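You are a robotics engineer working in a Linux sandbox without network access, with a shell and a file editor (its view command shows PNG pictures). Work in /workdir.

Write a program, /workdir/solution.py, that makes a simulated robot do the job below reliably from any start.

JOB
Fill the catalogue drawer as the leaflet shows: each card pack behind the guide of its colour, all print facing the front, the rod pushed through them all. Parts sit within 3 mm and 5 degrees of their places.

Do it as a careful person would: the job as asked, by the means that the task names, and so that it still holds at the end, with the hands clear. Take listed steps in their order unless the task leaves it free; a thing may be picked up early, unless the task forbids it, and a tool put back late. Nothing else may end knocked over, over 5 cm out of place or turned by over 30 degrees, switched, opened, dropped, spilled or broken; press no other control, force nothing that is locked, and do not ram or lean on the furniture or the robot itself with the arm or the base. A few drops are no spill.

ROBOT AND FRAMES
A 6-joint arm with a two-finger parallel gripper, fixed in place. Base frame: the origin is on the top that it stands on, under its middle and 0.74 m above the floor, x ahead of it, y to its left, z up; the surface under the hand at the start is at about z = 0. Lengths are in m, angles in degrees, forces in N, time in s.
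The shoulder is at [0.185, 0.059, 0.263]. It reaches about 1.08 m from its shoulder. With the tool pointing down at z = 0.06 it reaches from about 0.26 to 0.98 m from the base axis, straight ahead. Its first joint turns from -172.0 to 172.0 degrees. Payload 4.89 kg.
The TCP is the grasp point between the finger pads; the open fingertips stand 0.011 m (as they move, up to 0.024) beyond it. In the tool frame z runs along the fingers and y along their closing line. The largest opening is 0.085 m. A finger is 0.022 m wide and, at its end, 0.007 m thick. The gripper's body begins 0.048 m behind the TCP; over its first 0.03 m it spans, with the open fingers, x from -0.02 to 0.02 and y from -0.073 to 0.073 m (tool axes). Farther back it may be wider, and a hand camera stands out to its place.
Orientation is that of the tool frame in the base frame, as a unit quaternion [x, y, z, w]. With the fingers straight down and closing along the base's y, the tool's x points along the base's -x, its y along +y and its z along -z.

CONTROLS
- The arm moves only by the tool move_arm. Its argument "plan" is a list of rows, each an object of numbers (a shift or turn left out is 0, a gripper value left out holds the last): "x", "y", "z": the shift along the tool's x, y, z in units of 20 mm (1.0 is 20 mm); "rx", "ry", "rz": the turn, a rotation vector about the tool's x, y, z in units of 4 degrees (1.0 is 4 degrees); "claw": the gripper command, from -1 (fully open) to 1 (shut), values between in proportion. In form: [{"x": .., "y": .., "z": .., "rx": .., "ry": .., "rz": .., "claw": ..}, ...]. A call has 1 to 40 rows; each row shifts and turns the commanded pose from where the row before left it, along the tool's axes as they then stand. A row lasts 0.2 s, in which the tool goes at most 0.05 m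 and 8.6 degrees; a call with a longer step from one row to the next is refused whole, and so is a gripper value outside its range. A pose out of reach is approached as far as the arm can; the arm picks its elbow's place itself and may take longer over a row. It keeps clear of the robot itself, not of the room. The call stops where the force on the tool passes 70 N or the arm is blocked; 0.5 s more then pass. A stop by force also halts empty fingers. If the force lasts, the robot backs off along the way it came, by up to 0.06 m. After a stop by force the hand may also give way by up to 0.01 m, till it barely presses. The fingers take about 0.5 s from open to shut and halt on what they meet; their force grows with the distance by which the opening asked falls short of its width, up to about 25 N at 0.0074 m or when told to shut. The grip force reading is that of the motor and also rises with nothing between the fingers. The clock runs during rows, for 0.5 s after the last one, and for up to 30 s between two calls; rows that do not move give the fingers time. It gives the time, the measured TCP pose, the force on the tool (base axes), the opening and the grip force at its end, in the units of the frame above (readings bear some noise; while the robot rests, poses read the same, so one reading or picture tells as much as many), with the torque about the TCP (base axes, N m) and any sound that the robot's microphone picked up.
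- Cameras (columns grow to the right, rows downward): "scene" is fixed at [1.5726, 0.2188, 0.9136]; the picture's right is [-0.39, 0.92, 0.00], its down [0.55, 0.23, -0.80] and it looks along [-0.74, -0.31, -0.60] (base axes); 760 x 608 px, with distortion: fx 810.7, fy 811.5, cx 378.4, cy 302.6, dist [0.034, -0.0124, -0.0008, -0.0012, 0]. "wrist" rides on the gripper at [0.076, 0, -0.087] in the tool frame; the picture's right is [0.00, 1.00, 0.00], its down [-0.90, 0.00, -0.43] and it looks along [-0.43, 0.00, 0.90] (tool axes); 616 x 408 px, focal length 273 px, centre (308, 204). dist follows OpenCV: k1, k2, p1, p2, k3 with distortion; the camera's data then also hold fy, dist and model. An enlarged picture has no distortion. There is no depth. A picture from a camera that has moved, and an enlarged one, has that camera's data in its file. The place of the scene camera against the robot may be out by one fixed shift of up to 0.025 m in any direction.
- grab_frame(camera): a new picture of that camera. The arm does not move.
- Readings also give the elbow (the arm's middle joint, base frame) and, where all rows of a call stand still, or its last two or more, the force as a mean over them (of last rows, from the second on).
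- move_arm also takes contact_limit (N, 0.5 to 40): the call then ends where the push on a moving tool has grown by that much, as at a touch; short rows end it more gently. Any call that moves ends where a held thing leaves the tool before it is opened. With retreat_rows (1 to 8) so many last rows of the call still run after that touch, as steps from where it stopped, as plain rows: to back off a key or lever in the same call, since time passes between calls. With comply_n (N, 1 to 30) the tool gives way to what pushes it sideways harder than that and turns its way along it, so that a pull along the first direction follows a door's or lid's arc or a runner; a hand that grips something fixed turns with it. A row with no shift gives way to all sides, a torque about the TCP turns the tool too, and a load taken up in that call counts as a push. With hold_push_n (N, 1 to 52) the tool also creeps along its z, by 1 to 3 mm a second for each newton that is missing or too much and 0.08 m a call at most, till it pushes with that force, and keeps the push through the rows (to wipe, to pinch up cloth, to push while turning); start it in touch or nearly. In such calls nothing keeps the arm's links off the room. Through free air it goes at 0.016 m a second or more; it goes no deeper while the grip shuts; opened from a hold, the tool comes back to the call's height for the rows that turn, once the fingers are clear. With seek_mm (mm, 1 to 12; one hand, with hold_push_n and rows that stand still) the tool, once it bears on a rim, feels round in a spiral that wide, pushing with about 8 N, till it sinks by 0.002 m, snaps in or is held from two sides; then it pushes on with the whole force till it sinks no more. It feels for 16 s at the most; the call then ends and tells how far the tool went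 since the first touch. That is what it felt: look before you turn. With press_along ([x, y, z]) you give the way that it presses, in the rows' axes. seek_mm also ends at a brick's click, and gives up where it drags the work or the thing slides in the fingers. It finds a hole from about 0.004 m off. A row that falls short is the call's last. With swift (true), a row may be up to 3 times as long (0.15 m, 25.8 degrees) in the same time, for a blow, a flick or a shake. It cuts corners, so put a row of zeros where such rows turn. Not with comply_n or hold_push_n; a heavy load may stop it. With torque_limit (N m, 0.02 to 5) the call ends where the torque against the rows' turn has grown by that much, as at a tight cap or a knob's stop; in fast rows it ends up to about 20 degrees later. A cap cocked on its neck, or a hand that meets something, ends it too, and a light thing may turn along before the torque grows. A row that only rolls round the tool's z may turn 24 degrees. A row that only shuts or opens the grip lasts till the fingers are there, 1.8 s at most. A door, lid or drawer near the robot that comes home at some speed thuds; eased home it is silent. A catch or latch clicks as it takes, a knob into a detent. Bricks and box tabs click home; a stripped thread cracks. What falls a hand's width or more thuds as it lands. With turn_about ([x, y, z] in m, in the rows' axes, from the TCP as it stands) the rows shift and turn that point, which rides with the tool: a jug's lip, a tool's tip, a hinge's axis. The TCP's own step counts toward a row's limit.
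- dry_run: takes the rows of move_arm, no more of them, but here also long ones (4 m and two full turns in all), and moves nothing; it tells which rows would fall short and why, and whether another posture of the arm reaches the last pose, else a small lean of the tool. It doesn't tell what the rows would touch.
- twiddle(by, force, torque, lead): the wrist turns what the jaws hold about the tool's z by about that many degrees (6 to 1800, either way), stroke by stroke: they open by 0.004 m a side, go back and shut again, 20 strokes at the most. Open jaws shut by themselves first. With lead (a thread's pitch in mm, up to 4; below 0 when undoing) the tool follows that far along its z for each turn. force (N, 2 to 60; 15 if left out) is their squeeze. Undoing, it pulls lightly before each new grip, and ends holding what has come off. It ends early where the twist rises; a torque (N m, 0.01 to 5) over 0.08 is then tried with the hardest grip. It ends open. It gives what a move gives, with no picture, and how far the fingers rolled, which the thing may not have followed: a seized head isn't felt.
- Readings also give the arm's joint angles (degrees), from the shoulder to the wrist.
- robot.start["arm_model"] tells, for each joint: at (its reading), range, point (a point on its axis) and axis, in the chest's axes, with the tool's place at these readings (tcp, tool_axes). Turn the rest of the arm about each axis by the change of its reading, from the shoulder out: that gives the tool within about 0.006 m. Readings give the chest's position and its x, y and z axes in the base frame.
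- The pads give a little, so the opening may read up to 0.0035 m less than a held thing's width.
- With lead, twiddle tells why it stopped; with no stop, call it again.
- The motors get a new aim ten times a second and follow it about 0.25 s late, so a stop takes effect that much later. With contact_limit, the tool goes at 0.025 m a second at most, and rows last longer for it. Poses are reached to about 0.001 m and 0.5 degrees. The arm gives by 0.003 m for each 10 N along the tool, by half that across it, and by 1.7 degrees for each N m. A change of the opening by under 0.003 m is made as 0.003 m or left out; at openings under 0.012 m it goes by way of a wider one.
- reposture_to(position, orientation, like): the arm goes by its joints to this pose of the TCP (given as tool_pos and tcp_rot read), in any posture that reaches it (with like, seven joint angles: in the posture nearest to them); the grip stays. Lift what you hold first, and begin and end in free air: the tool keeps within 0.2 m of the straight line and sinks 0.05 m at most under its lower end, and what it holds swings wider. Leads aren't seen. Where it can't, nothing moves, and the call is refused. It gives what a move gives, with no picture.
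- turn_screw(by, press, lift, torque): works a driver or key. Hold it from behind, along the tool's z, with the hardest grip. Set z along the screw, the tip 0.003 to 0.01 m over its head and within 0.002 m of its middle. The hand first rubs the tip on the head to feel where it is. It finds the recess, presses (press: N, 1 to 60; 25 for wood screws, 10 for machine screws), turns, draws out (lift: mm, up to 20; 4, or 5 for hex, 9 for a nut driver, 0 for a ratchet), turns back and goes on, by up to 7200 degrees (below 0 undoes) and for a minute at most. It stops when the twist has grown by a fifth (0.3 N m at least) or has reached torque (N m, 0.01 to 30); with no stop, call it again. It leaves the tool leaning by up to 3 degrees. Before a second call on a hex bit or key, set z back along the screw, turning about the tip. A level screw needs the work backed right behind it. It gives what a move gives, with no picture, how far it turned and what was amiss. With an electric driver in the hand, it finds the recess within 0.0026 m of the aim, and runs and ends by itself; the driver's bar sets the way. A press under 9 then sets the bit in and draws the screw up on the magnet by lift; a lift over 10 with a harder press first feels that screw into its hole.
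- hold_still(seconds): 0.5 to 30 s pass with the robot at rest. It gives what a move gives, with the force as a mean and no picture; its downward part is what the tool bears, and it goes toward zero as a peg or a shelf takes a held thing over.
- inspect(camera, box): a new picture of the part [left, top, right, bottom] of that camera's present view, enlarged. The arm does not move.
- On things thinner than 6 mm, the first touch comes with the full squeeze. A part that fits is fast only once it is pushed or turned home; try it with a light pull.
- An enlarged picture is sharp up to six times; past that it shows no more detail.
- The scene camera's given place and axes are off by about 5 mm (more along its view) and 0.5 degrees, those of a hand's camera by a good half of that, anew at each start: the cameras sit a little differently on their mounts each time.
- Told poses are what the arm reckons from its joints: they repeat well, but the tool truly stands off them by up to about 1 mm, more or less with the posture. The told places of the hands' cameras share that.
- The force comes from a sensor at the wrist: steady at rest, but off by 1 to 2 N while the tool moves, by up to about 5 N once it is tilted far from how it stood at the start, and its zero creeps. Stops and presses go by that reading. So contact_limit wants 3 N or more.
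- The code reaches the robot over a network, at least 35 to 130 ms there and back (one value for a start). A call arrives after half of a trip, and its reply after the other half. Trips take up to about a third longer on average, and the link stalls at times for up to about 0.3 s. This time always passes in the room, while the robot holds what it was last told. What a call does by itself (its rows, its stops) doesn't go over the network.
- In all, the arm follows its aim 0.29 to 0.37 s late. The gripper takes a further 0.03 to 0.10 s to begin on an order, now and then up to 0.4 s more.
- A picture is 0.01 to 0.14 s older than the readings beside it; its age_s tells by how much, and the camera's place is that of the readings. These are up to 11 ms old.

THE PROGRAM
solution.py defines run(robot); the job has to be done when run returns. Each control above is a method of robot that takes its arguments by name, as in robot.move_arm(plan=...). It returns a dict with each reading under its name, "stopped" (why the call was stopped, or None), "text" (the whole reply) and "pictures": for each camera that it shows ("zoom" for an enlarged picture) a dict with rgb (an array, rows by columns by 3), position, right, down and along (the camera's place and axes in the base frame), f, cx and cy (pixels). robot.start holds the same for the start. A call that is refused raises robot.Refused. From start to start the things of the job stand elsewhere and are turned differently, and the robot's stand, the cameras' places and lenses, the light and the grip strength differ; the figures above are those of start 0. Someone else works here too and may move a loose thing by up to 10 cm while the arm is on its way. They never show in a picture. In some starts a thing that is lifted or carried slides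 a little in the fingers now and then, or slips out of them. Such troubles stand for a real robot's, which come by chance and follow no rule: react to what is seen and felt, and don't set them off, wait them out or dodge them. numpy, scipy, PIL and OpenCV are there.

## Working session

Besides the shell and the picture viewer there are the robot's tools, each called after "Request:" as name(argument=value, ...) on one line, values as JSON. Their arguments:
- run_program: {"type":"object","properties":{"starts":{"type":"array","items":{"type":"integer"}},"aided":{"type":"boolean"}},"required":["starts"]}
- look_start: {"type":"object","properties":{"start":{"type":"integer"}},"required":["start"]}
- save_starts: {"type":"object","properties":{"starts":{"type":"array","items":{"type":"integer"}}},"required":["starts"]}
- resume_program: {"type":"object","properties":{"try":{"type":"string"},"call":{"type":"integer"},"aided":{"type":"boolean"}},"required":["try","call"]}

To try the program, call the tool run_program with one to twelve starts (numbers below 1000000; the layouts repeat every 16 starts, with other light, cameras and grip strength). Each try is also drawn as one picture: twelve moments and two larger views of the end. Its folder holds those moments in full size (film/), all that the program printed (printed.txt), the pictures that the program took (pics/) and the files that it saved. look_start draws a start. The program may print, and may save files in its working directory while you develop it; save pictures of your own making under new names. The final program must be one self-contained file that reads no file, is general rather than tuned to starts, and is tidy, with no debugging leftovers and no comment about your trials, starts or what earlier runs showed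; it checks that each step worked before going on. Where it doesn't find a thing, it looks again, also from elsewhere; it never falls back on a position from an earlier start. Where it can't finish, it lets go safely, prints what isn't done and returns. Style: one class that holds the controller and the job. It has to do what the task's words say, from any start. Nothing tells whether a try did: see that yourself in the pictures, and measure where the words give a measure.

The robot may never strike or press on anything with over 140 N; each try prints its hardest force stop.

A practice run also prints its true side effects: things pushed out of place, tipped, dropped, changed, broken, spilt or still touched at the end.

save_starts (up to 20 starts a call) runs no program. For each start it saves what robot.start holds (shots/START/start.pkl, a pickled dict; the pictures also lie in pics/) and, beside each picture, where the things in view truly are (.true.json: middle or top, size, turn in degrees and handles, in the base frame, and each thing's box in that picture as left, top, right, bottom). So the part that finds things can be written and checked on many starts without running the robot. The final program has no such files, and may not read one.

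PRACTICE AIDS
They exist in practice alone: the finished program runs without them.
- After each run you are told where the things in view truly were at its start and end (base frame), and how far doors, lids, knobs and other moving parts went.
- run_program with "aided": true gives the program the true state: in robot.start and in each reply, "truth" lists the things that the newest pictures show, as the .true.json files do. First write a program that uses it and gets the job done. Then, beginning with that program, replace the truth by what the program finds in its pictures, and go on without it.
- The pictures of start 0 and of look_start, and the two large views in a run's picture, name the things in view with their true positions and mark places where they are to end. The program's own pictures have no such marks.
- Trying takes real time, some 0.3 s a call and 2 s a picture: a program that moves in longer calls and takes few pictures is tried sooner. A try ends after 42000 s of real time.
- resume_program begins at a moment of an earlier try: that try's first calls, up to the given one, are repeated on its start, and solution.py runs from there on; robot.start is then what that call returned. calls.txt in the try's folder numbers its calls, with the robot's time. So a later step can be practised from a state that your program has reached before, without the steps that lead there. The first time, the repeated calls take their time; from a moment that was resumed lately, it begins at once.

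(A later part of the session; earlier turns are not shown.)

```bash
cd /workdir && cat src/a.py
```

```text
"""Fill the catalogue drawer as its leaflet shows and push the rod through.

Things are found by their colour and outline, then measured by fitting the edges of a model to
enlarged pictures. Poses are 4x4 matrices in the base frame; lengths are in m, angles in degrees.
A thing's frame has x along its length and z up. Print faces -y; the drawer's front and the
rod's knob are at +x.
"""
import itertools
from types import SimpleNamespace

import cv2
import numpy as np
from numpy.linalg import inv, norm
from scipy.ndimage import distance_transform_edt
from scipy.optimize import linear_sum_assignment
from scipy.spatial.transform import Rotation

# ---------------------------------------------------------------------------------- geometry


def frames(steps):
    """Poses from rows of (x, y, z, rx, ry, rz): a shift and a rotation vector."""
    steps = np.asarray(steps, float)
    poses = np.tile(np.eye(4), (len(steps), 1, 1))
    poses[:, :3, :3] = Rotation.from_rotvec(np.radians(steps[:, 3:])).as_matrix()
    poses[:, :3, 3] = steps[:, :3]
    return poses


def frame(x=0, y=0, z=0, rx=0, ry=0, rz=0):
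    return frames([(x, y, z, rx, ry, rz)])[0]


def between(first, second):
    """The (x, y, z, rx, ry, rz) that leads from one pose to another, in the first one's axes."""
    step = inv(first) @ second
    return np.r_[step[:3, 3], np.degrees(Rotation.from_matrix(step[:3, :3]).as_rotvec())]


def apply(pose, points):
    return np.asarray(points, float) @ pose[:3, :3].T + pose[:3, 3]


def apply_all(poses, points):
    return np.asarray(points, float) @ poses[:, :3, :3].transpose(0, 2, 1) + poses[:, None, :3, 3]


def raised(pose, height):
    return frame(z=height) @ pose


def heading(pose):
    return np.degrees(np.arctan2(pose[1, 0], pose[0, 0]))


def level(pose):
    """The pose of a thing that stands on the table, without the errors in height and tilt."""
    return frame(*pose[:2, 3], rz=heading(pose))


def unit(vectors):
    return vectors / np.maximum(norm(vectors, axis=-1, keepdims=True), 1e-12)


def boxes_mm(*extents):
    """Boxes as (lower corner, upper corner), from (x0, x1, y0, y1, z0, z1) in mm."""
    return np.sort(np.array(extents, float).reshape(-1, 3, 2)).transpose(0, 2, 1) / 1000


def corners(box):
    return np.array(list(itertools.product(*box.T)))


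def box_distance(points, boxes):
    """Signed distance from each point to the nearest box."""
    out = np.maximum(boxes[:, 0] - points[..., None, :], points[..., None, :] - boxes[:, 1])
    return (norm(np.maximum(out, 0), axis=-1) + np.minimum(out.max(-1), 0)).min(-1)


def behind(points, eye, boxes):
    """Which points the boxes hide from the eye."""
    ray = (eye - points)[:, None]
    ray = np.where(abs(ray) < 1e-9, 1e-9, ray)
    first = (boxes[:, 0] + 2e-5 - points[:, None]) / ray
    second = (boxes[:, 1] - 2e-5 - points[:, None]) / ray
    enter, leave = np.minimum(first, second).max(2), np.maximum(first, second).min(2)
    return ((leave > enter) & (leave > 1e-4) & (enter < 1)).any(1)


# ------------------------------------------------------------------------------------ shapes


def solid(boxes, spacing):
    """A union of boxes, with short pieces of its creases as (x, y, z, radius) at both ends."""
    starts, axes = [], []
    for (low, high), axis, i, j in itertools.product(boxes, range(3), (0, 1), (0, 1)):
        count = max(1, round((high - low)[axis] / spacing))
        for share in (np.arange(count) + 0.5) / count:
            starts.append(low + (high - low) * np.roll([share, i, j], axis))
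            axes.append(axis)
    starts, axes, eye = np.array(starts), np.array(axes), np.eye(3)
    filled = sum(box_distance(starts + 5e-5 * (i * eye[axes - 1] + j * eye[axes - 2]), boxes) < 0
                 for i in (-1, 1) for j in (-1, 1))
    crease = filled % 2 == 1
    starts = np.c_[starts, np.zeros(len(starts))][crease]
    return SimpleNamespace(boxes=boxes, starts=starts, ends=starts + 1e-3 * np.eye(4)[axes[crease]],
                           bounds=np.array([boxes[:, 0].min(0), boxes[:, 1].max(0)]))


def turned(boxes, sections, rims):
    """A round shape, from sections (x0, radius0, x1, radius1, pieces) and rims (x, radius) in mm."""
    starts, ends = [], []
    for (x, radius), angle in itertools.product(rims, range(0, 360, 20)):
        starts.append(frame(rx=angle) @ [x, radius, 0, 0] / 1000)
        ends.append(frame(rx=angle) @ [x, radius, 1, 0] / 1000)
    for (x0, r0, x1, r1, count), side in itertools.product(sections, (-1, 1)):
        first, last = np.array([[x0, 0, 0, side * r0], [x1, 0, 0, side * r1]]) / 1000
        for share in (np.arange(count) + 0.5) / count:
            starts.append(first + share * (last - first))
            ends.append(starts[-1] + 1e-3 * unit(last - first))
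    return SimpleNamespace(boxes=boxes, starts=np.array(starts), ends=np.array(ends),
                           bounds=np.array([boxes[:, 0].min(0), boxes[:, 1].max(0)]))


def patch(length, width, place, gap=0.009):
    """Points on a flat rectangle and on a ring round it, to be matched with a colour."""
    along = np.linspace(-1, 1, 7) * max(0.45 * length, length / 2 - gap)
    across = np.linspace(-1, 1, 3 + int(width / 0.1)) * max(0.35 * width, width / 2 - gap)
    ring = [(x, side * (width / 2 + gap), 0) for x in along for side in (-1, 1)]
    ring += [(side * (length / 2 + gap), y, 0) for y in across for side in (-1, 1)]
    return SimpleNamespace(inside=apply(place, [(x, y, 0) for x in along for y in across]),
                           ring=apply(place, ring), middle=place[:3, 3],
                           cell=np.clip(width / 5, 0.004, 0.025))


# The leaflet's steps fill the drawer from its back to its front in this order.
ORDER = ("orange", "white", "blue", "yellow", "pink", "green")
TAB = dict(orange=0.0425, white=0.0, blue=-0.0425, yellow=0.0425, pink=0.0, green=-0.0425)
PITCH = 0.033
GROOVES = -0.0765 + PITCH * np.arange(6)
FLOOR, RIM, FRONT_TOP, FRONT_FACE, HOLE_HEIGHT = 0.0065, 0.0523, 0.088, 0.1102, 0.0187
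HOLE_PLAY = 0.0015
PACK_HEIGHT, BOARD_HEIGHT, TAB_HEIGHT = 0.075, 0.076, 0.096
ROD_TIP, ROD_COLLAR, ROD_KNOB, KNOB_WIDTH = -0.126, 0.1002, 0.124, 0.016
ROD_READY, ROD_HOME = -0.015, ROD_COLLAR - ROD_TIP
ROD_IN_CRADLE = frame(x=-0.02, z=0.0225)
SLOTS = [frame(x, y, 0.005) for x in (-0.08, 0.08) for y in (-0.03, 0, 0.03)]
PIVOT = frame(x=-0.05)
PAGE = frame(z=0.135, rx=60)

SEATS = {"rod": frame(x=FRONT_FACE - ROD_COLLAR, z=HOLE_HEIGHT - HOLE_PLAY)}
SEATS.update({f"{c} pack": frame(x - PITCH / 2, 0, FLOOR, rz=90) for c, x in zip(ORDER, GROOVES)})
SEATS.update({f"{c} guide": frame(x, 0, FLOOR, rz=90) for c, x in zip(ORDER, GROOVES)})


def drawer_boxes():
    breaks = np.r_[-108, (1000 * GROOVES[:, None] + [-2.1, 2.1]).ravel(), 94.4].reshape(-1, 2)
    ribs = [(x0, x1, 64 * side, 68 * side, 6, 52.3) for x0, x1 in breaks for side in (-1, 1)]
    return boxes_mm((-118, -108, -73, 73, 0, 52.3), (94.4, 110.2, -77, 77, 0, 88),
                    (-108, 94.4, -68, 68, 0, 6), (-108, 94.4, 68, 73, 0, 52.3),
                    (-108, 94.4, -73, -68, 0, 52.3), (110.2, 118, -20, 20, 40, 48), *ribs)


SHAPES = {
    "drawer": solid(drawer_boxes(), 0.005),
    "stand": solid(boxes_mm((-156, 156, -45, 45, 0, 22)), 0.005),
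    "cradle": solid(boxes_mm((-85, 85, -18, 18, 0, 8),
                             *[(64 * i, 76 * i, 3 * j, 12 * j, 8, 26)
                               for i in (-1, 1) for j in (-1, 1)]), 0.004),
    "rod": turned(boxes_mm((-118, 101, -1.7, 1.7, -1.7, 1.7), (100, 110, -3.5, 3.5, -3.5, 3.5),
                           (109, 126, -5.5, 5.5, -5.5, 5.5)),
                  [(-126, 0.4, -118.5, 2.5, 6), (-118, 2.5, 99, 2.5, 55), (101, 5, 107, 5, 3),
                   (111, 8, 123, 8, 5)], [(100, 5), (109.7, 8), (125.7, 7)]),
}
SHAPES.update({f"{c} pack": solid(boxes_mm((-62.5, 62.5, -12, 12, 0, 75)), 0.003) for c in ORDER})
SHAPES.update({f"{c} guide": solid(boxes_mm((-67, 67, -1.5, 1.5, 0, 76),
                                            (1e3 * x - 21, 1e3 * x + 21, -1.5, 1.5, 76, 96)), 0.003)
               for c, x in TAB.items()})
LEAFLET_BOXES = boxes_mm((-210, 210, -152, 152, -100, 0))
PACKS, GUIDES = [f"{c} pack" for c in ORDER], [f"{c} guide" for c in ORDER]
PARTS = [name for step in zip(PACKS, GUIDES) for name in step]
THICKNESS = {"rod": 0.005, **dict.fromkeys(PACKS, 0.024), **dict.fromkeys(GUIDES, 0.003)}
CARRY_HEIGHT = 0.12
ABOUT = frame(rz=180)

# How far a pose may be off, as (x, y, z, rx, ry, rz) in the thing's own axes.
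ON_TABLE = np.array([0.005, 0.005, 0.0003, 0.1, 0.1, 3])
IN_SLOT = np.array([0.002, 0.0015, 0.0005, 1, 0.3, 0.7])
IN_FINGERS = np.array([0.003, 0.0005, 0.003, 0.5, 3, 0.5])
IN_SEAT = np.array([0.001, 0.0015, 0.002, 1, 1, 1])
IN_HOLE = np.array([0.004, 0.001, 0.0005, 0, 0.3, 0.7])
GOOD_MATCH = 0.6
FAINT = 0.13

PATCHES = {
    "drawer": patch(0.228, 0.148, frame(x=-0.004, z=RIM), 0.014),
    "stand": patch(0.312, 0.09, frame(z=0.022), 0.012),
    "cradle": patch(0.17, 0.036, frame(z=0.008)),
    "leaflet": patch(0.42, 0.3, PAGE, 0.012),
    "pack": patch(0.125, 0.024, frame(z=PACK_HEIGHT)),
}

# Colours, with the table taken as grey of brightness 1: hue, hue tolerance, least and most
# saturation, and the brightnesses that are too dark and bright enough.
COLOURS = {
    "orange pack": (27, 12, 0.35, 1.1, 1.3, 1.6), "orange guide": (17, 8, 0.62, 1.1, 0.35, 0.45),
    "white pack": (0, 360, -1, 0.14, 1.15, 1.9), "white guide": (0, 360, -1, 0.16, 1.1, 1.4),
    "blue pack": (216, 20, 0.19, 1.1, 0.8, 1), "blue guide": (220, 20, 0.45, 1.1, 0.35, 0.45),
    "yellow pack": (53, 11, 0.3, 1.1, 1, 1.2), "yellow guide": (47, 9, 0.6, 1.1, 0.45, 0.55),
    "pink pack": (335, 29, 0.1, 1.1, 1.2, 1.6), "pink guide": (340, 18, 0.42, 1.1, 0.45, 0.55),
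    "green pack": (128, 35, 0.15, 1.1, 0.8, 1), "green guide": (138, 30, 0.33, 1.1, 0.25, 0.35),
    "drawer": (0, 360, 0.2, 1.1, 0.18, 0.22), "stand": (0, 360, 0.25, 1.1, 0.18, 0.22),
    "cradle": (36, 16, 0.25, 1.1, 0.45, 0.55), "leaflet": (0, 360, -1, 0.11, 1.25, 2),
}

# ------------------------------------------------------------------------------------- robot

FINGERTIP, FINGER_ROOM = 0.0238, 0.009
SURVEY_HEIGHT = 0.33
DOWN = frame(rx=180)
SHOULDER = np.array([0.06, 0, 0.263])
UPPER_ARM, FOREARM, WRIST_SIDE, WRIST_AHEAD, WRIST_TO_TCP = 0.425, 0.392, 0.1333, 0.0997, 0.242
ROBOT_BOXES = boxes_mm((-150, 155, -215, 150, 55, 100), (-130, 140, -110, 110, 0, 200),
                       (-120, -60, -198, -138, 100, 900))
# Spheres (x, y, z, radius) round the gripper's body, its camera and the last link.
HAND_SPHERES = np.array([(0, 0, -80, 35), (0, 42, -62, 22), (0, -42, -62, 22), (-35, 0, -72, 26),
                         (78, 0, -98, 24), (0, 0, -125, 45), (0, 0, -180, 45),
                         (0, 0, -242, 52)]) / 1000


def hand_boxes(opening):
    """What the gripper hides from a camera, in the tool frame."""
    half = 500 * opening
    tip = np.interp(half, [12, 30, 42.5], [24, 19, 11])
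    fingers = [box for side in (-1, 1) for box in (
        (-12.5, 12.5, side * (half + 0.1), side * (half + 16), tip - 50, tip + 1),
        (-21, 21, side * min(half - 2, 22), side * (half + 50), -75, tip - 40))]
    return boxes_mm((-40, 30, -42, 42, -300, -68), (-55, -20, -25, 25, -110, -48), *fingers)


def pinch(x, z, tilt=0, turn=0):
    """The tool's pose, in a thing's frame, with the fingertips on both its faces at (x, z)."""
    return frame(x, 0, z, ry=tilt) @ frame(rz=turn) @ DOWN @ frame(z=-FINGERTIP)


def width_at(name, grasp):
    """How wide a thing is where the fingers hold it."""
    on_knob = name == "rod" and apply(grasp, (0, 0, FINGERTIP))[0] > ROD_COLLAR
    return KNOB_WIDTH if on_knob else THICKNESS[name]


def posture(poses):
    """First joint, elbow bend, last joint and spheres round the wrist, for tool poses."""
    along, across = poses[:, :3, 2], poses[:, :3, 0]
    wrist = poses[:, :3, 3] - WRIST_TO_TCP * along - SHOULDER
    radius = np.maximum(norm(wrist[:, :2], axis=1), WRIST_SIDE)
    first = np.arctan2(wrist[:, 1], wrist[:, 0]) - np.arcsin(WRIST_SIDE / radius)
    side = np.c_[-np.sin(first), np.cos(first), 0 * first]
    back = unit(np.cross(side, along))
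    forearm_end = wrist + WRIST_AHEAD * back - WRIST_SIDE * side
    cosine = ((forearm_end ** 2).sum(1) - UPPER_ARM ** 2 - FOREARM ** 2) / (2 * UPPER_ARM * FOREARM)
    last = np.arctan2((np.cross(back, across) * along).sum(1), (back * across).sum(1))
    spheres = SHOULDER + np.stack([forearm_end + d * side for d in (-0.01, 0.06, WRIST_SIDE)], 1)
    return SimpleNamespace(first=np.degrees(first), last=np.degrees(last), spheres=spheres,
                           elbow=np.degrees(np.arccos(np.clip(cosine, -1, 1))))


def overreach(poses):
    """By how many degrees in all the poses pass the joints' limits."""
    joints = posture(np.array(poses))
    return np.maximum([-105.7 - joints.first, 17 - joints.elbow, joints.elbow - 157.5,
                       abs(joints.last) - 171], 0).sum()


def reachable(*poses):
    return overreach(poses) == 0


def sweep(start, goal, pace=0.045):
    """Poses along a straight line, turning the way that keeps the last joint in its range."""
    joints = posture(np.array([start, goal]))
    spin = np.diff(joints.first - joints.last)[0]
    rest = between(frame(rz=spin) @ start, goal)[3:]
    shift = goal[:3, 3] - start[:3, 3]
    turn_pace = min(8.0, 400 * pace)
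    count = int(np.ceil(max(norm(shift) / pace, (abs(spin) + norm(rest)) / turn_pace, 0.5)))
    share = np.arange(1, count + 1)[:, None] / count
    poses = frames(share * [0, 0, 0, 0, 0, spin]) @ start @ frames(share * np.r_[0, 0, 0, rest])
    poses[:, :3, 3] = start[:3, 3] + share * shift
    return poses


# ---------------------------------------------------------------------------------- pictures


def project(view, points):
    """Pixels of points that are given in the camera's axes."""
    return points[..., :2] / np.maximum(points[..., 2:], 1e-3) * view.focal + view.centre


def in_picture(view, pixels, margin):
    return ((pixels > margin) & (pixels < view.size - 1 - margin)).all(-1)


def sample(image, pixels):
    return cv2.remap(image, pixels.astype(np.float32), None, cv2.INTER_LINEAR,
                     borderMode=cv2.BORDER_REPLICATE)


def scan_edges(view, to_camera, starts, ends, span):
    """Look for edges on a line across each piece of a model's edge, span to either side.

    Gives the steps along that line in pixels, the clarity (0 to 1) and exact place of the edge at
    each step, and how many pixels the piece moves with each number of its pose and the camera's.
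    """
    local = apply(to_camera, starts)
    pixels = project(view, local)
    tangents = unit(project(view, apply(to_camera, ends)) - pixels)
    normals = tangents @ [[0, 1], [-1, 0]]
    scale = view.focal / np.maximum(local[:, 2], 0.02)
    count = np.ceil(2 * max(span * scale.mean(), 2)) + 2
    steps = 0.5 * np.arange(-count, count + 1)
    line = pixels[:, None] + steps[:, None] * normals[:, None]
< truncated lines 325-405 >
...p_rot"]).as_matrix()
        self.tool[:3, 3] = reply["tool_pos"]
        self.opening = reply["gripper_width"]
        self.force = np.array(reply["wrist_force"])
        if self.held:
            self.poses[self.held] = self.tool @ self.in_hand
            if self.opening < 0.4 * THICKNESS[self.held]:
                name, self.held = self.held, None
                self.lose(name, "slipped out of the fingers")

    def lose(self, name, how="isn't where it was"):
        """Forget where a thing is, so that it is searched for, and break off the step."""
        self.poses.pop(name, None)
        raise RuntimeError(f"the {name} {how}")

    def follow(self, path, **options):
        """Run through the poses; tell whether the arm got to the end without a stop."""
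        for begin in range(0, len(path), 39):
            poses = np.array([self.aim, *path[begin:begin + 39]])
            rows = [between(a, b) / [0.02, 0.02, 0.02, 4, 4, 4] for a, b in zip(poses, poses[1:])]
            plan = [dict(zip(("x", "y", "z", "rx", "ry", "rz"), map(float, row))) for row in rows]
            reply = self.robot.move_arm(plan=plan + [{"x": 0.0}], **options)
            self.read(reply)
            self.aim = poses[-1]
            miss = between(self.aim, self.tool)
            if reply["stopped"] or norm(miss[:3]) > 0.008 or norm(miss[3:]) > 3:
                line = np.concatenate([sweep(a, b, 0.0005) for a, b in zip(poses, poses[1:])])
                off = norm((line - self.tool)[:, :3, 3], axis=1) + norm(line - self.tool, axis=(1, 2)) / 20
                self.aim = line[off.argmin()] if off.min() < 0.0025 else self.tool
                return False
            # The commanded pose isn't told: let its estimate drift toward the readings.
            if norm(self.force) < 5:
                self.aim = self.aim @ frame(*0.1 * miss)
        return True

    def move(self, goal, pace=0.045, **options):
        return self.follow(sweep(self.aim, goal, pace), **options)

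    def feel(self, legs, limit=4):
        """Go through (pose, pace) legs, ending at a touch; tell whether nothing was touched."""
        starts = [self.aim] + [pose for pose, _ in legs]
        path = np.concatenate([sweep(a, b, pace) for a, (b, pace) in zip(starts, legs)])
        return self.follow(path, contact_limit=limit)

    def grip(self, opening):
        self.read(self.robot.move_arm(plan=[{"claw": float(np.clip(1 - opening / 0.0425, -1, 1))}]))

    def obstacles(self, ignore=()):
        found = [(np.eye(4), ROBOT_BOXES)]
        if self.leaflet is not None:
            found.append((self.leaflet @ PAGE, LEAFLET_BOXES))
        return found + [(pose, SHAPES[name].boxes[:6]) for name, pose in self.poses.items()
                        if name != self.held and name not in ignore]

    def room(self, points, ignore=()):
        """Distance from each point to the nearest known thing."""
        return np.min([box_distance(apply(inv(pose), points), boxes)
                       for pose, boxes in self.obstacles(ignore)], axis=0)

    def clearance(self, poses, ignore=(), opening=None, bare=False):
        """For each tool pose, the room left round the wrist, the hand and what it holds."""
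        half = (self.opening if opening is None else opening) / 2
        fingers = [(x, side * (half + r), z, r) for side in (-1, 1) for x in (-0.007, 0.007)
                   for z, r in ((0.0202, 0.0036), (0.009, 0.007), (-0.008, 0.007), (-0.028, 0.013))]
        spheres = np.r_[HAND_SPHERES, fingers]
        if self.held and not bare:
            outline = SHAPES[self.held].starts
            outline = outline[::len(outline) // 45]
            spheres = np.r_[spheres, np.c_[apply(self.in_hand, outline[:, :3]), abs(outline[:, 3])]]
        centres = np.concatenate([apply_all(poses, spheres[:, :3]), posture(poses).spheres], axis=1)
        return (self.room(centres, ignore) - np.r_[spheres[:, 3], 0.05, 0.05, 0.05]).min(1)

    def route(self, goal):
        """A short path to the goal that keeps clear of what is known."""
        def through(detours):
            stops = [self.aim] + [frame(*shift) @ line[int(share * (len(line) - 1))]
                                  for share, shift in zip((0.15, 0.5, 0.85), detours)] + [goal]
            return list(zip(stops, stops[1:]))

        def rate(legs):
            poses = np.concatenate([sweep(a, b, 0.015) for a, b in legs])
            gaps, excess = self.clearance(poses), overreach(poses[len(poses) // 10:])
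            length = norm(np.diff(poses[:, :3, 3], axis=0), axis=1).sum()
            cost = length + excess + 0.3 * (np.maximum(1 - gaps / 0.02, 0) ** 3).sum()
            return (cost + 1, -1) if excess else (cost, gaps.min())

        line = sweep(self.aim, goal, 0.01)
        best, detours = [(self.aim, goal)], np.zeros((3, 3))
        cost, gap = rate(best)
        wanted = min(0.018, self.clearance(np.array([self.aim, goal])).min() - 0.002)
        for trial in range(400):
            if gap >= wanted and trial % 80 == 0:
                break
            shake = self.random.normal(size=(3, 3)) + self.random.normal(size=3)
            other = detours + shake * self.random.choice([0.008, 0.02, 0.05])
            other[:, 2] = abs(other[:, 2])
            rating = rate(through(other))
            if rating[0] < cost:
                (cost, gap), best, detours = rating, through(other), other
        if gap < min(wanted, 0.001):
            raise RuntimeError("there is no clear way for the arm")
        return np.concatenate([sweep(a, b, 0.035 if self.held else 0.045) for a, b in best])

    def travel(self, goal):
        if not self.follow(self.route(goal)):
            raise RuntimeError("the arm was stopped on its way")

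    def rise(self, height, pace=0.02):
        """Go straight up till the TCP is at that height, drawing in where the reach ends."""
        goal = raised(self.aim, max(height - self.aim[2, 3], 0))
        return self.move(self.within_reach(goal), pace)

    @staticmethod
    def within_reach(pose):
        """The pose, shifted over the table as far as the first joint and the elbow need."""
        x, y, _ = 0.004 * unit((pose[:3, 3] - SHOULDER) * [1, 1, 0])
        for _ in range(100):
            joints = posture(pose[None])
            if not 18 < joints.elbow[0] < 157:
                pose = frame(*np.sign(joints.elbow - 90) * [x, y]) @ pose
            elif joints.first[0] < -105.5:
                pose = frame(-y, x) @ pose
            else:
                break
        return pose

    # --------------------------------------------------------------------------- perception

    def as_view(self, camera, picture):
        told = np.eye(4)
        axes = np.array([picture["right"], picture["down"], picture["along"]]).T
        told[:3, :3] = Rotation.from_matrix(axes).as_matrix()
        told[:3, 3] = picture["position"]
        rgb = cv2.GaussianBlur(np.asarray(picture["rgb"], np.float32), (0, 0), 0.7)
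        return SimpleNamespace(camera=camera, told=told, focal=picture["f"], rgb=rgb,
                               centre=np.array([picture["cx"], picture["cy"]]) - 0.5,
                               size=np.array(rgb.shape[1::-1]), image=16 * np.sqrt(rgb + 10),
                               tool=self.tool, hand=hand_boxes(self.opening))

    def eye(self, view):
        return view.told @ self.mounts[view.camera]

    def wide_view(self):
        return self.as_view("wrist", self.robot.grab_frame(camera="wrist")["pictures"]["wrist"])

    def close_view(self, camera, points, margin=0.015):
        """An enlarged picture that takes in the points."""
        lens = self.lenses[camera]
        told = lens.told if camera == "scene" else self.tool @ self.camera_in_tool
        local = apply(inv(told @ self.mounts[camera]), points)
        pixels = np.clip(project(lens, local), 0, lens.size)
        extent = np.ptp(pixels, axis=0) + 2 * margin * lens.focal / abs(local[:, 2].mean())
        half = lens.size / 2 * np.clip((extent / lens.size).max(), 1 / 6, 0.98)
        middle = np.clip((pixels.min(0) + pixels.max(0)) / 2, half, lens.size - half)
        box = [int(round(v)) for v in (*middle - half, *middle + half)]
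        return self.as_view(camera, self.robot.inspect(camera=camera, box=box)["pictures"]["zoom"])

    def outline(self, name):
        return apply(self.poses[name], corners(SHAPES[name].bounds))

    def hidden(self, view, points, name, pose):
        """Which points are covered by the hand, by the thing itself or by its neighbours."""
        eye = self.eye(view)[:3, 3]
        covers = [(view.tool, view.hand), (pose, SHAPES[name].boxes), (np.eye(4), ROBOT_BOXES)]
        covers += [(other, SHAPES[key].boxes) for key, other in self.poses.items()
                   if key != name and norm(other[:2, 3] - pose[:2, 3]) < 0.35]
        return np.any([behind(apply(inv(at), points), apply(inv(at), eye), boxes)
                       for at, boxes in covers], axis=0)

    def visible_edges(self, view, name, pose):
        """Both ends of the pieces of a thing's edges that the view shows, in the thing's frame."""
        shape, to_camera = SHAPES[name], inv(self.eye(view)) @ pose
        aside = unit(np.cross([1, 0, 0], inv(to_camera)[:3, 3]))
        starts, ends = (p[:, :3] + p[:, 3:] * aside for p in (shape.starts, shape.ends))
        local = apply(to_camera, starts)
        slant = norm(np.cross(unit(local), unit(apply(to_camera, ends) - local)), axis=1)
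        shown = in_picture(view, project(view, local), 4) & (slant > 0.35)
        if name in GUIDES:
            # On a thin board, inner edges are easily taken for its outline: leave them out.
            shown &= box_distance(apply(inv(to_camera), 1.002 * local), shape.boxes) > 0
        shown[shown] = ~self.hidden(view, apply(pose, starts[shown]), name, pose)
        return starts[shown], ends[shown]

    def scan(self, views, edges, pose, span):
        return [scan_edges(view, inv(self.eye(view)) @ pose, starts, ends, span)
                for view, (starts, ends) in zip(views, edges) if len(starts)]

    def hunt(self, scans, free, total):
        """Of many random changes, in units of free, the one that brings most edges near edges."""
        changes = self.random.normal(size=(3000, 12)) * np.linspace(0, 2, 3000)[:, None] ** 0.5
        gaps = [distance_transform_edt(scan.clarity < 0.6, sampling=(1e4, 0.5)) for scan in scans]
        typical = np.mean([norm(scan.slopes * free, axis=1).mean() / scan.scale for scan in scans])
        for tolerance in np.geomspace(0.0008 + 0.25 * typical, 0.0005, 7):
            score = -0.003 * ((total + changes) ** 2).sum(1)
            for scan, gap, share in zip(scans, gaps, importance(scans, free)):
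                merit = np.exp(-0.5 * (gap / scan.scale / tolerance) ** 2)
                merit -= 0.5 * merit.mean(1, keepdims=True)
                step = np.rint(2 * (changes @ (scan.slopes * free).T - scan.steps[0])).astype(int)
                score += merit[scan.pieces, np.clip(step, 0, len(scan.steps) - 1)] @ share
            best = changes[np.argsort(-score)[:50]]
            leaps = np.where(self.random.random((1500, 12)) < 0.1, 2, 0.7 * tolerance / typical)
            changes = np.repeat(best, 30, axis=0) + self.random.normal(size=(1500, 12)) * leaps
        return best[0]

    def measure(self, views, name, guess, spread, play=np.zeros(6), hunts=3):
        """Fit a thing's edges to the views; give its pose and the share of its edges that show.

        spread tells how far each of the pose's six numbers may be off. With play, which tells
        the same of the camera on its mount, that is fitted too.
        """
        free, total = np.r_[spread, play], np.zeros(12)
        free[3] *= name != "rod"
        camera, pose, match = views[0].camera, guess, 0.0
        for span in [None] * hunts + [0.0015] + [0.001] * 4:
            if span != 0.001:
                edges = [self.visible_edges(view, name, pose) for view in views]
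            scans = self.scan(views, edges, pose, span or 0.01 + 3.5 * free[[0, 1, 2, 6]].max())
            if not scans:
                return guess, 0.0
            if span is None:
                step = self.hunt(scans, free, total)
            else:
                step, match = settle(scans, free, total)
            total += step
            pose = pose @ frame(*(free * step)[:6])
            self.mounts[camera] = self.mounts[camera] @ frame(*(free * step)[6:])
        return pose, match

    def colour_maps(self, views, name):
        return [colour_map(view, self.grey[view.camera], name) for view in views]

    def colours_at(self, views, maps, points):
        """The colour maps' values at the points: one layer for each view, NaN where unseen."""
        layers = []
        for view, values in zip(views, maps):
            pixels = project(view, apply(inv(self.eye(view)), points))
            column, row = np.moveaxis(np.clip(pixels + 0.5, 0, view.size - 1).astype(int), -1, 0)
            layers.append(np.where(in_picture(view, pixels, 0), values[row, column], np.nan))
        return np.array(layers)

    def coloured(self, views, maps, points):
        layers = self.colours_at(views, maps, points)
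        return np.nansum(layers, axis=0) / (np.isfinite(layers).sum(0) + 0.05)

    def search(self, views, name, face, middle, extent, keep_out=()):
        """Where on the table a face of the thing's colour is, with other colours round it."""
        def rate(places):
            poses = frames(places) @ frame(*-face.middle[:2])
            ring = np.fmin.reduce(self.colours_at(views, maps, apply_all(poses, face.ring)))
            inside = self.coloured(views, maps, apply_all(poses, face.inside))
            outward = (poses[:, :2, 1] * unit(places[:, :2] - self.middle)).sum(1)
            turned_away = (name == "leaflet") & (outward < 0.7)
            return inside.mean(1) - np.nan_to_num(ring, nan=0.5).mean(1) - turned_away

        maps = self.colour_maps(views, name)
        axes = [np.arange(c - e, c + e, face.cell) for c, e in zip(middle, extent)]
        cells = np.array(list(itertools.product(*axes, face.middle[2:])))
        merit = self.coloured(views, maps, cells)
        for pose, boxes in keep_out:
            merit[box_distance(apply(inv(pose), cells), boxes) < 0.005] = 0
        cells = cells[np.argsort(-merit)[:np.clip((merit > 0.45).sum(), 1, 1500)]]
        places = np.array([(x, y, 0, 0, 0, yaw) for x, y, _ in cells for yaw in range(0, 360, 10)])
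        scores = np.concatenate([rate(part) for part in np.array_split(places, 12)])
        for size in (1, 0.6, 0.3):
            places = np.repeat(places[np.argsort(-scores)[:20]], 40, axis=0)
            places += self.random.normal(size=places.shape) * size * [face.cell, face.cell, 0, 0, 0, 5]
            scores = rate(places)
        return frame(*places[scores.argmax()]) @ frame(*-face.middle[:2]), scores.max()
```

```bash
cd /workdir && cat src/b.py src/c.py
```

```text
    def ink(self, view, name, pose):
        """How dark the print is on the side of a pack or guide that faces -y; NaN if unseen."""
        if name in PACKS:
            across, heights = np.arange(-0.04, 0.04, 5e-4), np.arange(0.03, 0.068, 5e-4)
        else:
            across = TAB[name.split()[0]] + np.arange(-0.016, 0.016, 3e-4)
            heights = np.arange(0.081, 0.092, 3e-4)
        depth = SHAPES[name].bounds[0, 1]
        points = apply(pose, [(x, depth, z) for z in heights for x in across])
        pixels = project(view, apply(inv(self.eye(view)), points))
        shown = in_picture(view, pixels, 1) & ~self.hidden(view, points, name, pose)
        if shown.mean() < 0.7 or unit(points[0] - self.eye(view)[:3, 3]) @ pose[:3, 1] < 0.22:
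            return np.nan
        face = sample(view.rgb.max(2), pixels.reshape(len(heights), -1, 2))
        paper = cv2.morphologyEx(face, cv2.MORPH_CLOSE, np.ones((1, 13)))
        return np.percentile((1 - face / paper).ravel()[shown], 95)

    # ------------------------------------------------------------------------------- finding

    def look_at(self, points, offset, turns=range(0, 360, 15)):
        """Picture the points with the wrist camera, from about that offset to their middle."""
        eye, lens = points.mean(0) + offset, self.lenses["wrist"]
        probes = np.r_[points, (points + points.mean(0)) / 2]
        options = []
        for turn, lift in itertools.product(turns, (0, 0.06, 0.15)):
            pose = self.within_reach(frame(*eye, rz=turn) @ frame(z=lift) @ DOWN
                                     @ frame(*-self.camera_in_tool[:3, 3]))
            if reachable(pose) and self.clearance(pose[None])[0] > 0.02:
                camera = pose @ self.camera_in_tool
                shown = in_picture(lens, project(lens, apply(inv(camera), probes)), 10)
                shown &= ~behind(apply(inv(pose), probes), self.camera_in_tool[:3, 3],
                                 hand_boxes(self.opening))
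                options.append((4 * norm(camera[:3, 3] - eye) - shown.mean()
                                + 0.004 * len(sweep(self.aim, pose)), pose))
        if not options:
            raise RuntimeError("there is no place to look from")
        self.travel(min(options, key=lambda option: option[0])[1])
        return self.close_view("wrist", points, 0.025)

    def survey(self):
        """Wide views of the whole work area, taken from slightly other places each time."""
        self.rise(SURVEY_HEIGHT, 0.045)
        if not self.held:
            self.grip(0.085)
        views = []
        for x, y, turn in ((-0.27, -0.1, 200), (0.22, -0.1, 260), (0.22, 0.14, 100), (-0.2, 0.1, 110)):
            place = self.middle + [x, y] + self.random.uniform(-0.02, 0.02, 2)
            self.travel(self.within_reach(frame(*place, SURVEY_HEIGHT, rz=turn) @ DOWN))
            views.append(self.wide_view())
        return views + [self.close_view("scene", np.array([[*self.middle, 0.05]]), 1)]

    def learn_grey(self, views):
        """Take the table's colour as the camera's grey."""
        table = np.c_[self.middle + self.random.uniform(-1, 1, (3000, 2)) * [0.4, 0.2], np.zeros(3000)]
        colours = []
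        for view in views:
            pixels = project(view, apply(inv(self.eye(view)), table))
            colours.extend(sample(view.rgb, pixels[in_picture(view, pixels, 0)][None])[0])
        colours = np.array(colours)
        lit = colours[colours.sum(1) > 0.6 * np.median(colours.sum(1))]
        self.grey[views[0].camera] = np.median(lit, axis=0)

    def spot(self, views, names):
        """Place things roughly by their colours in wide views; forget those that don't show."""
        for name in names:
            others = [(self.poses[key], SHAPES[key].bounds[None] * [1, 1, 4])
                      for key in ("drawer", "stand") if key in self.poses and key != name]
            if self.leaflet is not None and name != "leaflet":
                others.append((self.leaflet @ PAGE, LEAFLET_BOXES))
            if name in self.mistaken:
                others.append((self.mistaken.pop(name), 1.5 * SHAPES[name].boxes))
            pose, score = self.search(views, name, PATCHES[name.split()[-1]], self.middle,
                                      (0.6, 0.45), others)
            if name == "leaflet":
                self.leaflet = pose if score > 0.3 else self.leaflet
            elif score > 0.4:
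                self.poses[name] = pose
            else:
                self.poses.pop(name, None)

    def calibrate(self, views, guesses, spread, play):
        """Find how a camera sits on its mount, by the drawer's edges."""
        camera, results = views[0].camera, []
        for guess in 2 * guesses:
            self.mounts[camera] = np.eye(4)
            fit = self.measure(views, "drawer", guess, spread, [play] * 3 + [0.4] * 3)
            results.append((*fit, self.mounts[camera]))
        self.poses["drawer"], match, self.mounts[camera] = max(results, key=lambda fit: fit[1])
        if match < GOOD_MATCH:
            raise RuntimeError(f"the {camera} camera doesn't show the drawer clearly")

    def get_bearings(self):
        """Find the things on the table and calibrate both cameras."""
        overview = self.survey()
        self.learn_grey(overview[:-1])
        self.learn_grey(overview[-1:])
        self.spot(overview[:-1], ["drawer"])
        if "drawer" not in self.poses:
            raise RuntimeError("the drawer isn't to be seen")
        guess = self.poses["drawer"]
        views = [self.look_at(self.outline("drawer"), (x, y, 0.26), range(turn - 20, turn + 21, 10))
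                 for x, y, turn in ((0.09, 0.09, 90), (-0.11, 0.09, 175), (-0.11, -0.08, 185),
                                    (0.06, -0.09, 255))]
        self.calibrate(views, [guess, guess @ frame(x=-0.008, rz=180)], ON_TABLE, 0.003)
        view = self.close_view("scene", self.outline("drawer"), 0.05)
        self.calibrate([view], [self.poses["drawer"]], np.zeros(6), 0.016)
        self.drawer_home = self.poses["drawer"]
        self.spot(overview, ["leaflet", "stand", "cradle", *PACKS])

    def look_from_sides(self, pose, bounds, height, slant=0.45):
        """Views of a box from above both of its long sides, the nearer one first."""
        aside = slant * height * pose[:3, 1] * np.sign(pose[:3, 1] @ (self.aim - pose)[:3, 3])
        return [self.look_at(apply(pose, corners(bounds)), offset + [0, 0, height])
                for offset in (aside, -aside)]

    def facing(self, views, name, pose):
        """The pose or its half turn, whichever has the print toward -y."""
        front, back = (np.fmax.reduce([self.ink(view, name, side) for view in views])
                       for side in (pose, pose @ ABOUT))
        if np.isnan(front) and np.isnan(back):
            raise RuntimeError(f"neither face of the {name} is to be seen")
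        return pose if np.nan_to_num(front, nan=FAINT) > np.nan_to_num(back, nan=FAINT) else pose @ ABOUT

    def refit(self, views, name, spread, *guesses):
        """Measure a thing from each guess, and keep the best pose if it is a good fit."""
        nearby, match = self.measure(views, name, guesses[0], spread, hunts=0)
        fits = [(nearby, 1.04 * match)] + [self.measure(views, name, guess, spread) for guess in guesses]
        if max(match for _, match in fits) < 0.75:
            fits += [self.measure(views, name, guess, 2 * spread) for guess in guesses]
        pose, match = max(fits, key=lambda fit: fit[1])
        if match > GOOD_MATCH:
            self.poses[name] = pose
            if name == "drawer":
                self.poses.update({part: pose @ SEATS[part] for part in self.seated})
        return match > GOOD_MATCH

    def find(self, name):
        """A thing's pose; if it is lost, the whole table is searched again first."""
        if name not in self.poses:
            views = self.survey()
            self.poses = {key: pose for key, pose in self.poses.items() if key == self.held}
            waiting = [pack for pack in PACKS if pack not in (*self.seated, self.held)]
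            self.spot(views, ["leaflet", "drawer", "stand", "cradle", *waiting])
            if "drawer" in self.poses:
                self.locate_drawer()
        if name not in self.poses:
            raise RuntimeError(f"the {name} isn't to be seen")
        return self.poses[name]

    def locate_drawer(self):
        guess = level(self.find("drawer"))
        if guess[:3, 0] @ self.drawer_home[:3, 0] < 0:
            guess = self.poses["drawer"] = guess @ frame(x=-0.008) @ ABOUT
        self.poses.update({part: guess @ SEATS[part] for part in self.seated})
        views = self.look_from_sides(guess, SHAPES["drawer"].bounds, 0.26)
        guesses = [guess @ frame(x=x) for x in (0, -0.017, -0.034, 0.017)]
        if not self.refit(views, "drawer", 1.5 * ON_TABLE, *guesses):
            self.lose("drawer")
        return views

    def locate_pack(self, name):
        views = self.look_from_sides(self.find(name), SHAPES[name].bounds, 0.23)
        if not self.refit(views, name, ON_TABLE, level(self.poses[name])):
            self.mistaken[name] = self.poses[name]
            self.lose(name)
        self.poses[name] = self.facing(views, name, self.poses[name])

    def sort_guides(self, views):
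        """Tell by colour which slot of the stand each waiting guide is in; give those found."""
        names = [name for name in GUIDES if name not in self.seated]
        slots = level(self.poses["stand"]) @ np.array(SLOTS)
        band = [(x, 0, z) for x in np.linspace(-0.06, 0.06, 13) for z in (0.06, 0.066, 0.072)]
        scores = np.array([self.coloured(views, self.colour_maps(views, name),
                                         apply_all(slots, band)).mean(1) for name in names])
        for row, slot in zip(*linear_sum_assignment(-scores)):
            self.poses[names[row]] = slots[slot]
            if scores[row, slot] < 0.1:
                del self.poses[names[row]]
        return [name for name in names if name in self.poses]

    def locate_guides(self):
        filled = SHAPES["stand"].bounds + [[0, 0, 0], [0, 0, 0.08]]
        views = self.look_from_sides(self.find("stand"), filled, 0.28)
        self.sort_guides(views)
        if not self.refit(views, "stand", 1.5 * ON_TABLE, level(self.poses["stand"])):
            self.lose("stand")
        names = self.sort_guides(views)
        for name in names:
            self.refit(views, name, IN_SLOT, self.poses[name], self.poses[name] @ ABOUT)

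    def locate_guide(self, name):
        """A guide with its tab in the middle shows only by its label which way it faces."""
        if name not in self.poses:
            self.locate_guides()
        pose = self.find(name)
        if TAB[name.split()[0]] == 0:
            tab = SHAPES[name].boxes[1]
            views = self.look_from_sides(pose, tab, 0.17, 0.7)
            views.append(self.close_view("scene", apply(pose, corners(tab))))
            if not self.refit(views, name, IN_SLOT, pose):
                self.lose(name)
            self.poses[name] = self.facing(views, name, self.poses[name])

    def locate_rod(self):
        self.poses.pop("rod", None)
        cradle = level(self.find("cradle"))
        views = self.look_from_sides(cradle, boxes_mm((-150, 150, -20, 20, 0, 30))[0], 0.22)
        if not self.refit(views, "cradle", ON_TABLE, cradle):
            self.lose("cradle")
        guesses = [level(self.poses["cradle"]) @ turn @ ROD_IN_CRADLE for turn in (np.eye(4), ABOUT)]
        if not self.refit(views, "rod", IN_SLOT, *guesses):
            self.lose("rod")

    # ------------------------------------------------------------------------------ handling

    def release_height(self, name, grasp):
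        """How far over its seat a part is when the fingertips come down to the guide behind it."""
        if name not in PACKS[1:]:
            return 0.0
        tips = apply(grasp, [(-0.011, 0, FINGERTIP), (0.011, 0, FINGERTIP)])
        return BOARD_HEIGHT + 0.0018 - tips[:, 2].min()

    def fits_drawer(self, name, grasp):
        """Whether a part that is held like this can be set into its seat."""
        seat = self.poses["drawer"] @ SEATS[name] @ grasp
        poses = np.array([raised(seat, self.release_height(name, grasp) + z) for z in (0, 0.01, 0.11)])
        opening = THICKNESS[name] + 0.004
        return reachable(*poses) and self.clearance(poses, [name], opening, bare=True).min() > 0.0008

    def can_take(self, name, grasp):
        poses = np.array([raised(self.poses[name] @ grasp, z) for z in (0, 0.01, 0.02)])
        opening = width_at(name, grasp) + FINGER_ROOM
        return reachable(*poses) and self.clearance(poses, [name], opening).min() > 0.002

    def choose_grasp(self, name):
        if name in PACKS:
            places = [(20 * abs(x), x, PACK_HEIGHT - 0.012) for x in np.linspace(-0.05, 0.05, 41)]
        else:
            places = [(cost, TAB[name.split()[0]], TAB_HEIGHT - depth)
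                      for cost, depth in enumerate((0.016, 0.013, 0.01))]
        options = [(cost + abs(tilt) / 15, pinch(x, z, tilt, turn))
                   for cost, x, z in places for tilt in range(-35, 36, 5) for turn in (0, 180)]
        for _, grasp in sorted(options, key=lambda option: option[0]):
            if self.can_take(name, grasp) and self.fits_drawer(name, grasp):
                return grasp
        raise RuntimeError(f"there is no way to grip the {name}")

    def hover(self, name, grasp):
        self.grip(width_at(name, grasp) + FINGER_ROOM)
        self.travel(self.within_reach(raised(self.poses[name] @ grasp, 0.04)))

    def close_on(self, name, grasp):
        goal, width = self.poses[name] @ grasp, width_at(name, grasp)
        if not self.feel([(raised(goal, 0.02), 0.01), (goal, 0.005)]):
            self.lose(name, "is in the fingers' way")
        self.grip(0)
        if not max(width - 0.004, 0.0015) < self.opening < width + 0.002:
            self.grip(self.opening + 0.01)
            self.lose(name, "isn't between the fingers")
        self.held, self.in_hand = name, inv(grasp)

    def pick(self, name, grasp, spread):
        """Look once more from just above the thing, then close the fingers on it."""
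        self.hover(name, grasp)
        if not self.refit([self.close_view("wrist", self.outline(name))], name, spread,
                          self.poses[name]):
            self.lose(name)
        self.close_on(name, grasp)

    def lift(self, height):
        start = self.aim[2, 3]
        if not (self.rise(start + min(height, 0.025), 0.008) and self.rise(start + height)):
            raise RuntimeError("the hand is held back")

    def release(self):
        self.held = None
        self.grip(self.opening + 0.004)
        self.lift(0.2 - self.aim[2, 3])

    # --------------------------------------------------------------------- packs and guides

    def over_seat(self, height, forward=0.0, aside=0.0, turn=0.0):
        """The tool pose that puts the held part that far above, ahead of and beside its seat."""
        seat = self.poses["drawer"] @ SEATS[self.held]
        return seat @ frame(aside, -forward, height, rz=turn) @ inv(self.in_hand)

    def off_seat(self, name):
        return between(self.poses["drawer"] @ SEATS[name], self.poses[name])

    def foot_ends(self):
        """Where both ends of the held part's lower edge are, from the middle of its seat."""
        return apply(frame(*self.off_seat(self.held)), [(-0.065, 0, 0), (0.065, 0, 0)])

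    def check_drawer(self, views):
        if not self.refit(views, "drawer", ON_TABLE / 2, level(self.poses["drawer"])):
            self.lose("drawer")

    def check_hold(self, drawer_too=True):
        """Measure how the held thing sits in the fingers, and where the drawer is."""
        part, drawer = self.outline(self.held), self.outline("drawer")
        views = [self.close_view("scene", np.r_[part, drawer]), self.close_view("wrist", part)]
        if drawer_too:
            self.check_drawer([views[0], self.close_view("wrist", drawer)])
        if not self.refit(views, self.held, IN_FINGERS, self.poses[self.held]):
            raise RuntimeError(f"the {self.held} doesn't sit in the fingers as it should")
        self.in_hand = inv(self.tool) @ self.poses[self.held]

    def lower_pack(self):
        """Pass in front of the last guide's tab, then go down between the drawer's walls."""
        rim, end = RIM - FLOOR, self.release_height(self.held, inv(self.in_hand))
        self.feel([(self.over_seat(0.104, 0.003), 0.008), (self.over_seat(0.07, 0.003), 0.005),
                   (self.over_seat(rim + 0.004), 0.005), (self.over_seat(rim - 0.003), 0.002),
                   (self.over_seat(end + 0.001), 0.004)])
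        if self.foot_ends()[:, 2].max() > end + 0.004:
            raise RuntimeError(f"the {self.held} met something on its way down")

    def enter_grooves(self, aside):
        """Ease the guide past the rim with a wiggle that dies away; tell whether it is in."""
        rim, beats = RIM - FLOOR, np.arange(39)
        heights = np.interp(beats, [0, 30, 38], [rim + 0.0015, rim - 0.002, rim - 0.005])
        swings = np.sin(np.outer(beats, [1.1, 0.5, 0.75])) * np.minimum((38 - beats) / 8, 1)[:, None]
        wiggle = swings * [0.0023, 0.001, 0.7] + [0, aside, 0]
        self.feel([(self.over_seat(rim + 0.003), 0.002)])
        self.follow([self.over_seat(z, *rest) for z, rest in zip(heights, wiggle)], contact_limit=9)
        self.check_hold(drawer_too=False)
        return self.foot_ends()[:, 2].max() < rim - 0.001

    def lower_guide(self):
        above = RIM - FLOOR + 0.006
        if not self.feel([(self.over_seat(0.09, 0.001), 0.008), (self.over_seat(above), 0.005)]):
            raise RuntimeError(f"the {self.held} met something on its way down")
        # The end that is farther from the fingers jams when it rubs, so keep off its side.
        aside = 0.012 * inv(self.in_hand)[0, 3]
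        for _ in range(5):
            self.check_hold()
            if self.enter_grooves(aside):
                for more in np.sign(aside) * np.array([0, 0.0008, -0.0008]):
                    self.feel([(self.over_seat(z, 0, aside + more), pace) for z, pace in (
                        (self.foot_ends()[:, 2].mean(), 0.001), (0.006, 0.003), (0.0005, 0.002))], 7)
                    if self.foot_ends()[:, 2].max() < 0.005:
                        return
            self.move(raised(self.aim, above - self.foot_ends()[:, 2].min()), 0.005)
        raise RuntimeError(f"the {self.held} doesn't go into its grooves")

    def sits_right(self, views, name):
        if not self.refit(views, name, IN_SEAT, self.poses["drawer"] @ SEATS[name]):
            return False
        seat, middle = self.poses["drawer"] @ SEATS[name], frame(*SHAPES[name].bounds.mean(0))
        off = between(seat @ middle, self.poses[name] @ middle)
        return norm(off[:3]) < 0.003 and norm(off[3:]) < 5

    def file_part(self, name):
        self.find("drawer")
        if self.held != name:
            if name in PACKS:
                self.locate_pack(name)
            else:
                self.locate_guide(name)
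            self.pick(name, self.choose_grasp(name), ON_TABLE / 2 if name in PACKS else IN_SLOT)
            self.lift(CARRY_HEIGHT + FLOOR)
        self.travel(self.over_seat(CARRY_HEIGHT))
        self.check_hold()
        if name in PACKS:
            self.lower_pack()
        else:
            self.lower_guide()
        self.release()
        views = [self.close_view(camera, self.outline("drawer")) for camera in ("wrist", "scene")]
        if not (self.sits_right(views, name) or self.sits_right(views + self.locate_drawer(), name)):
            self.lose(name, "doesn't sit in its place")
        self.seated.append(name)
```

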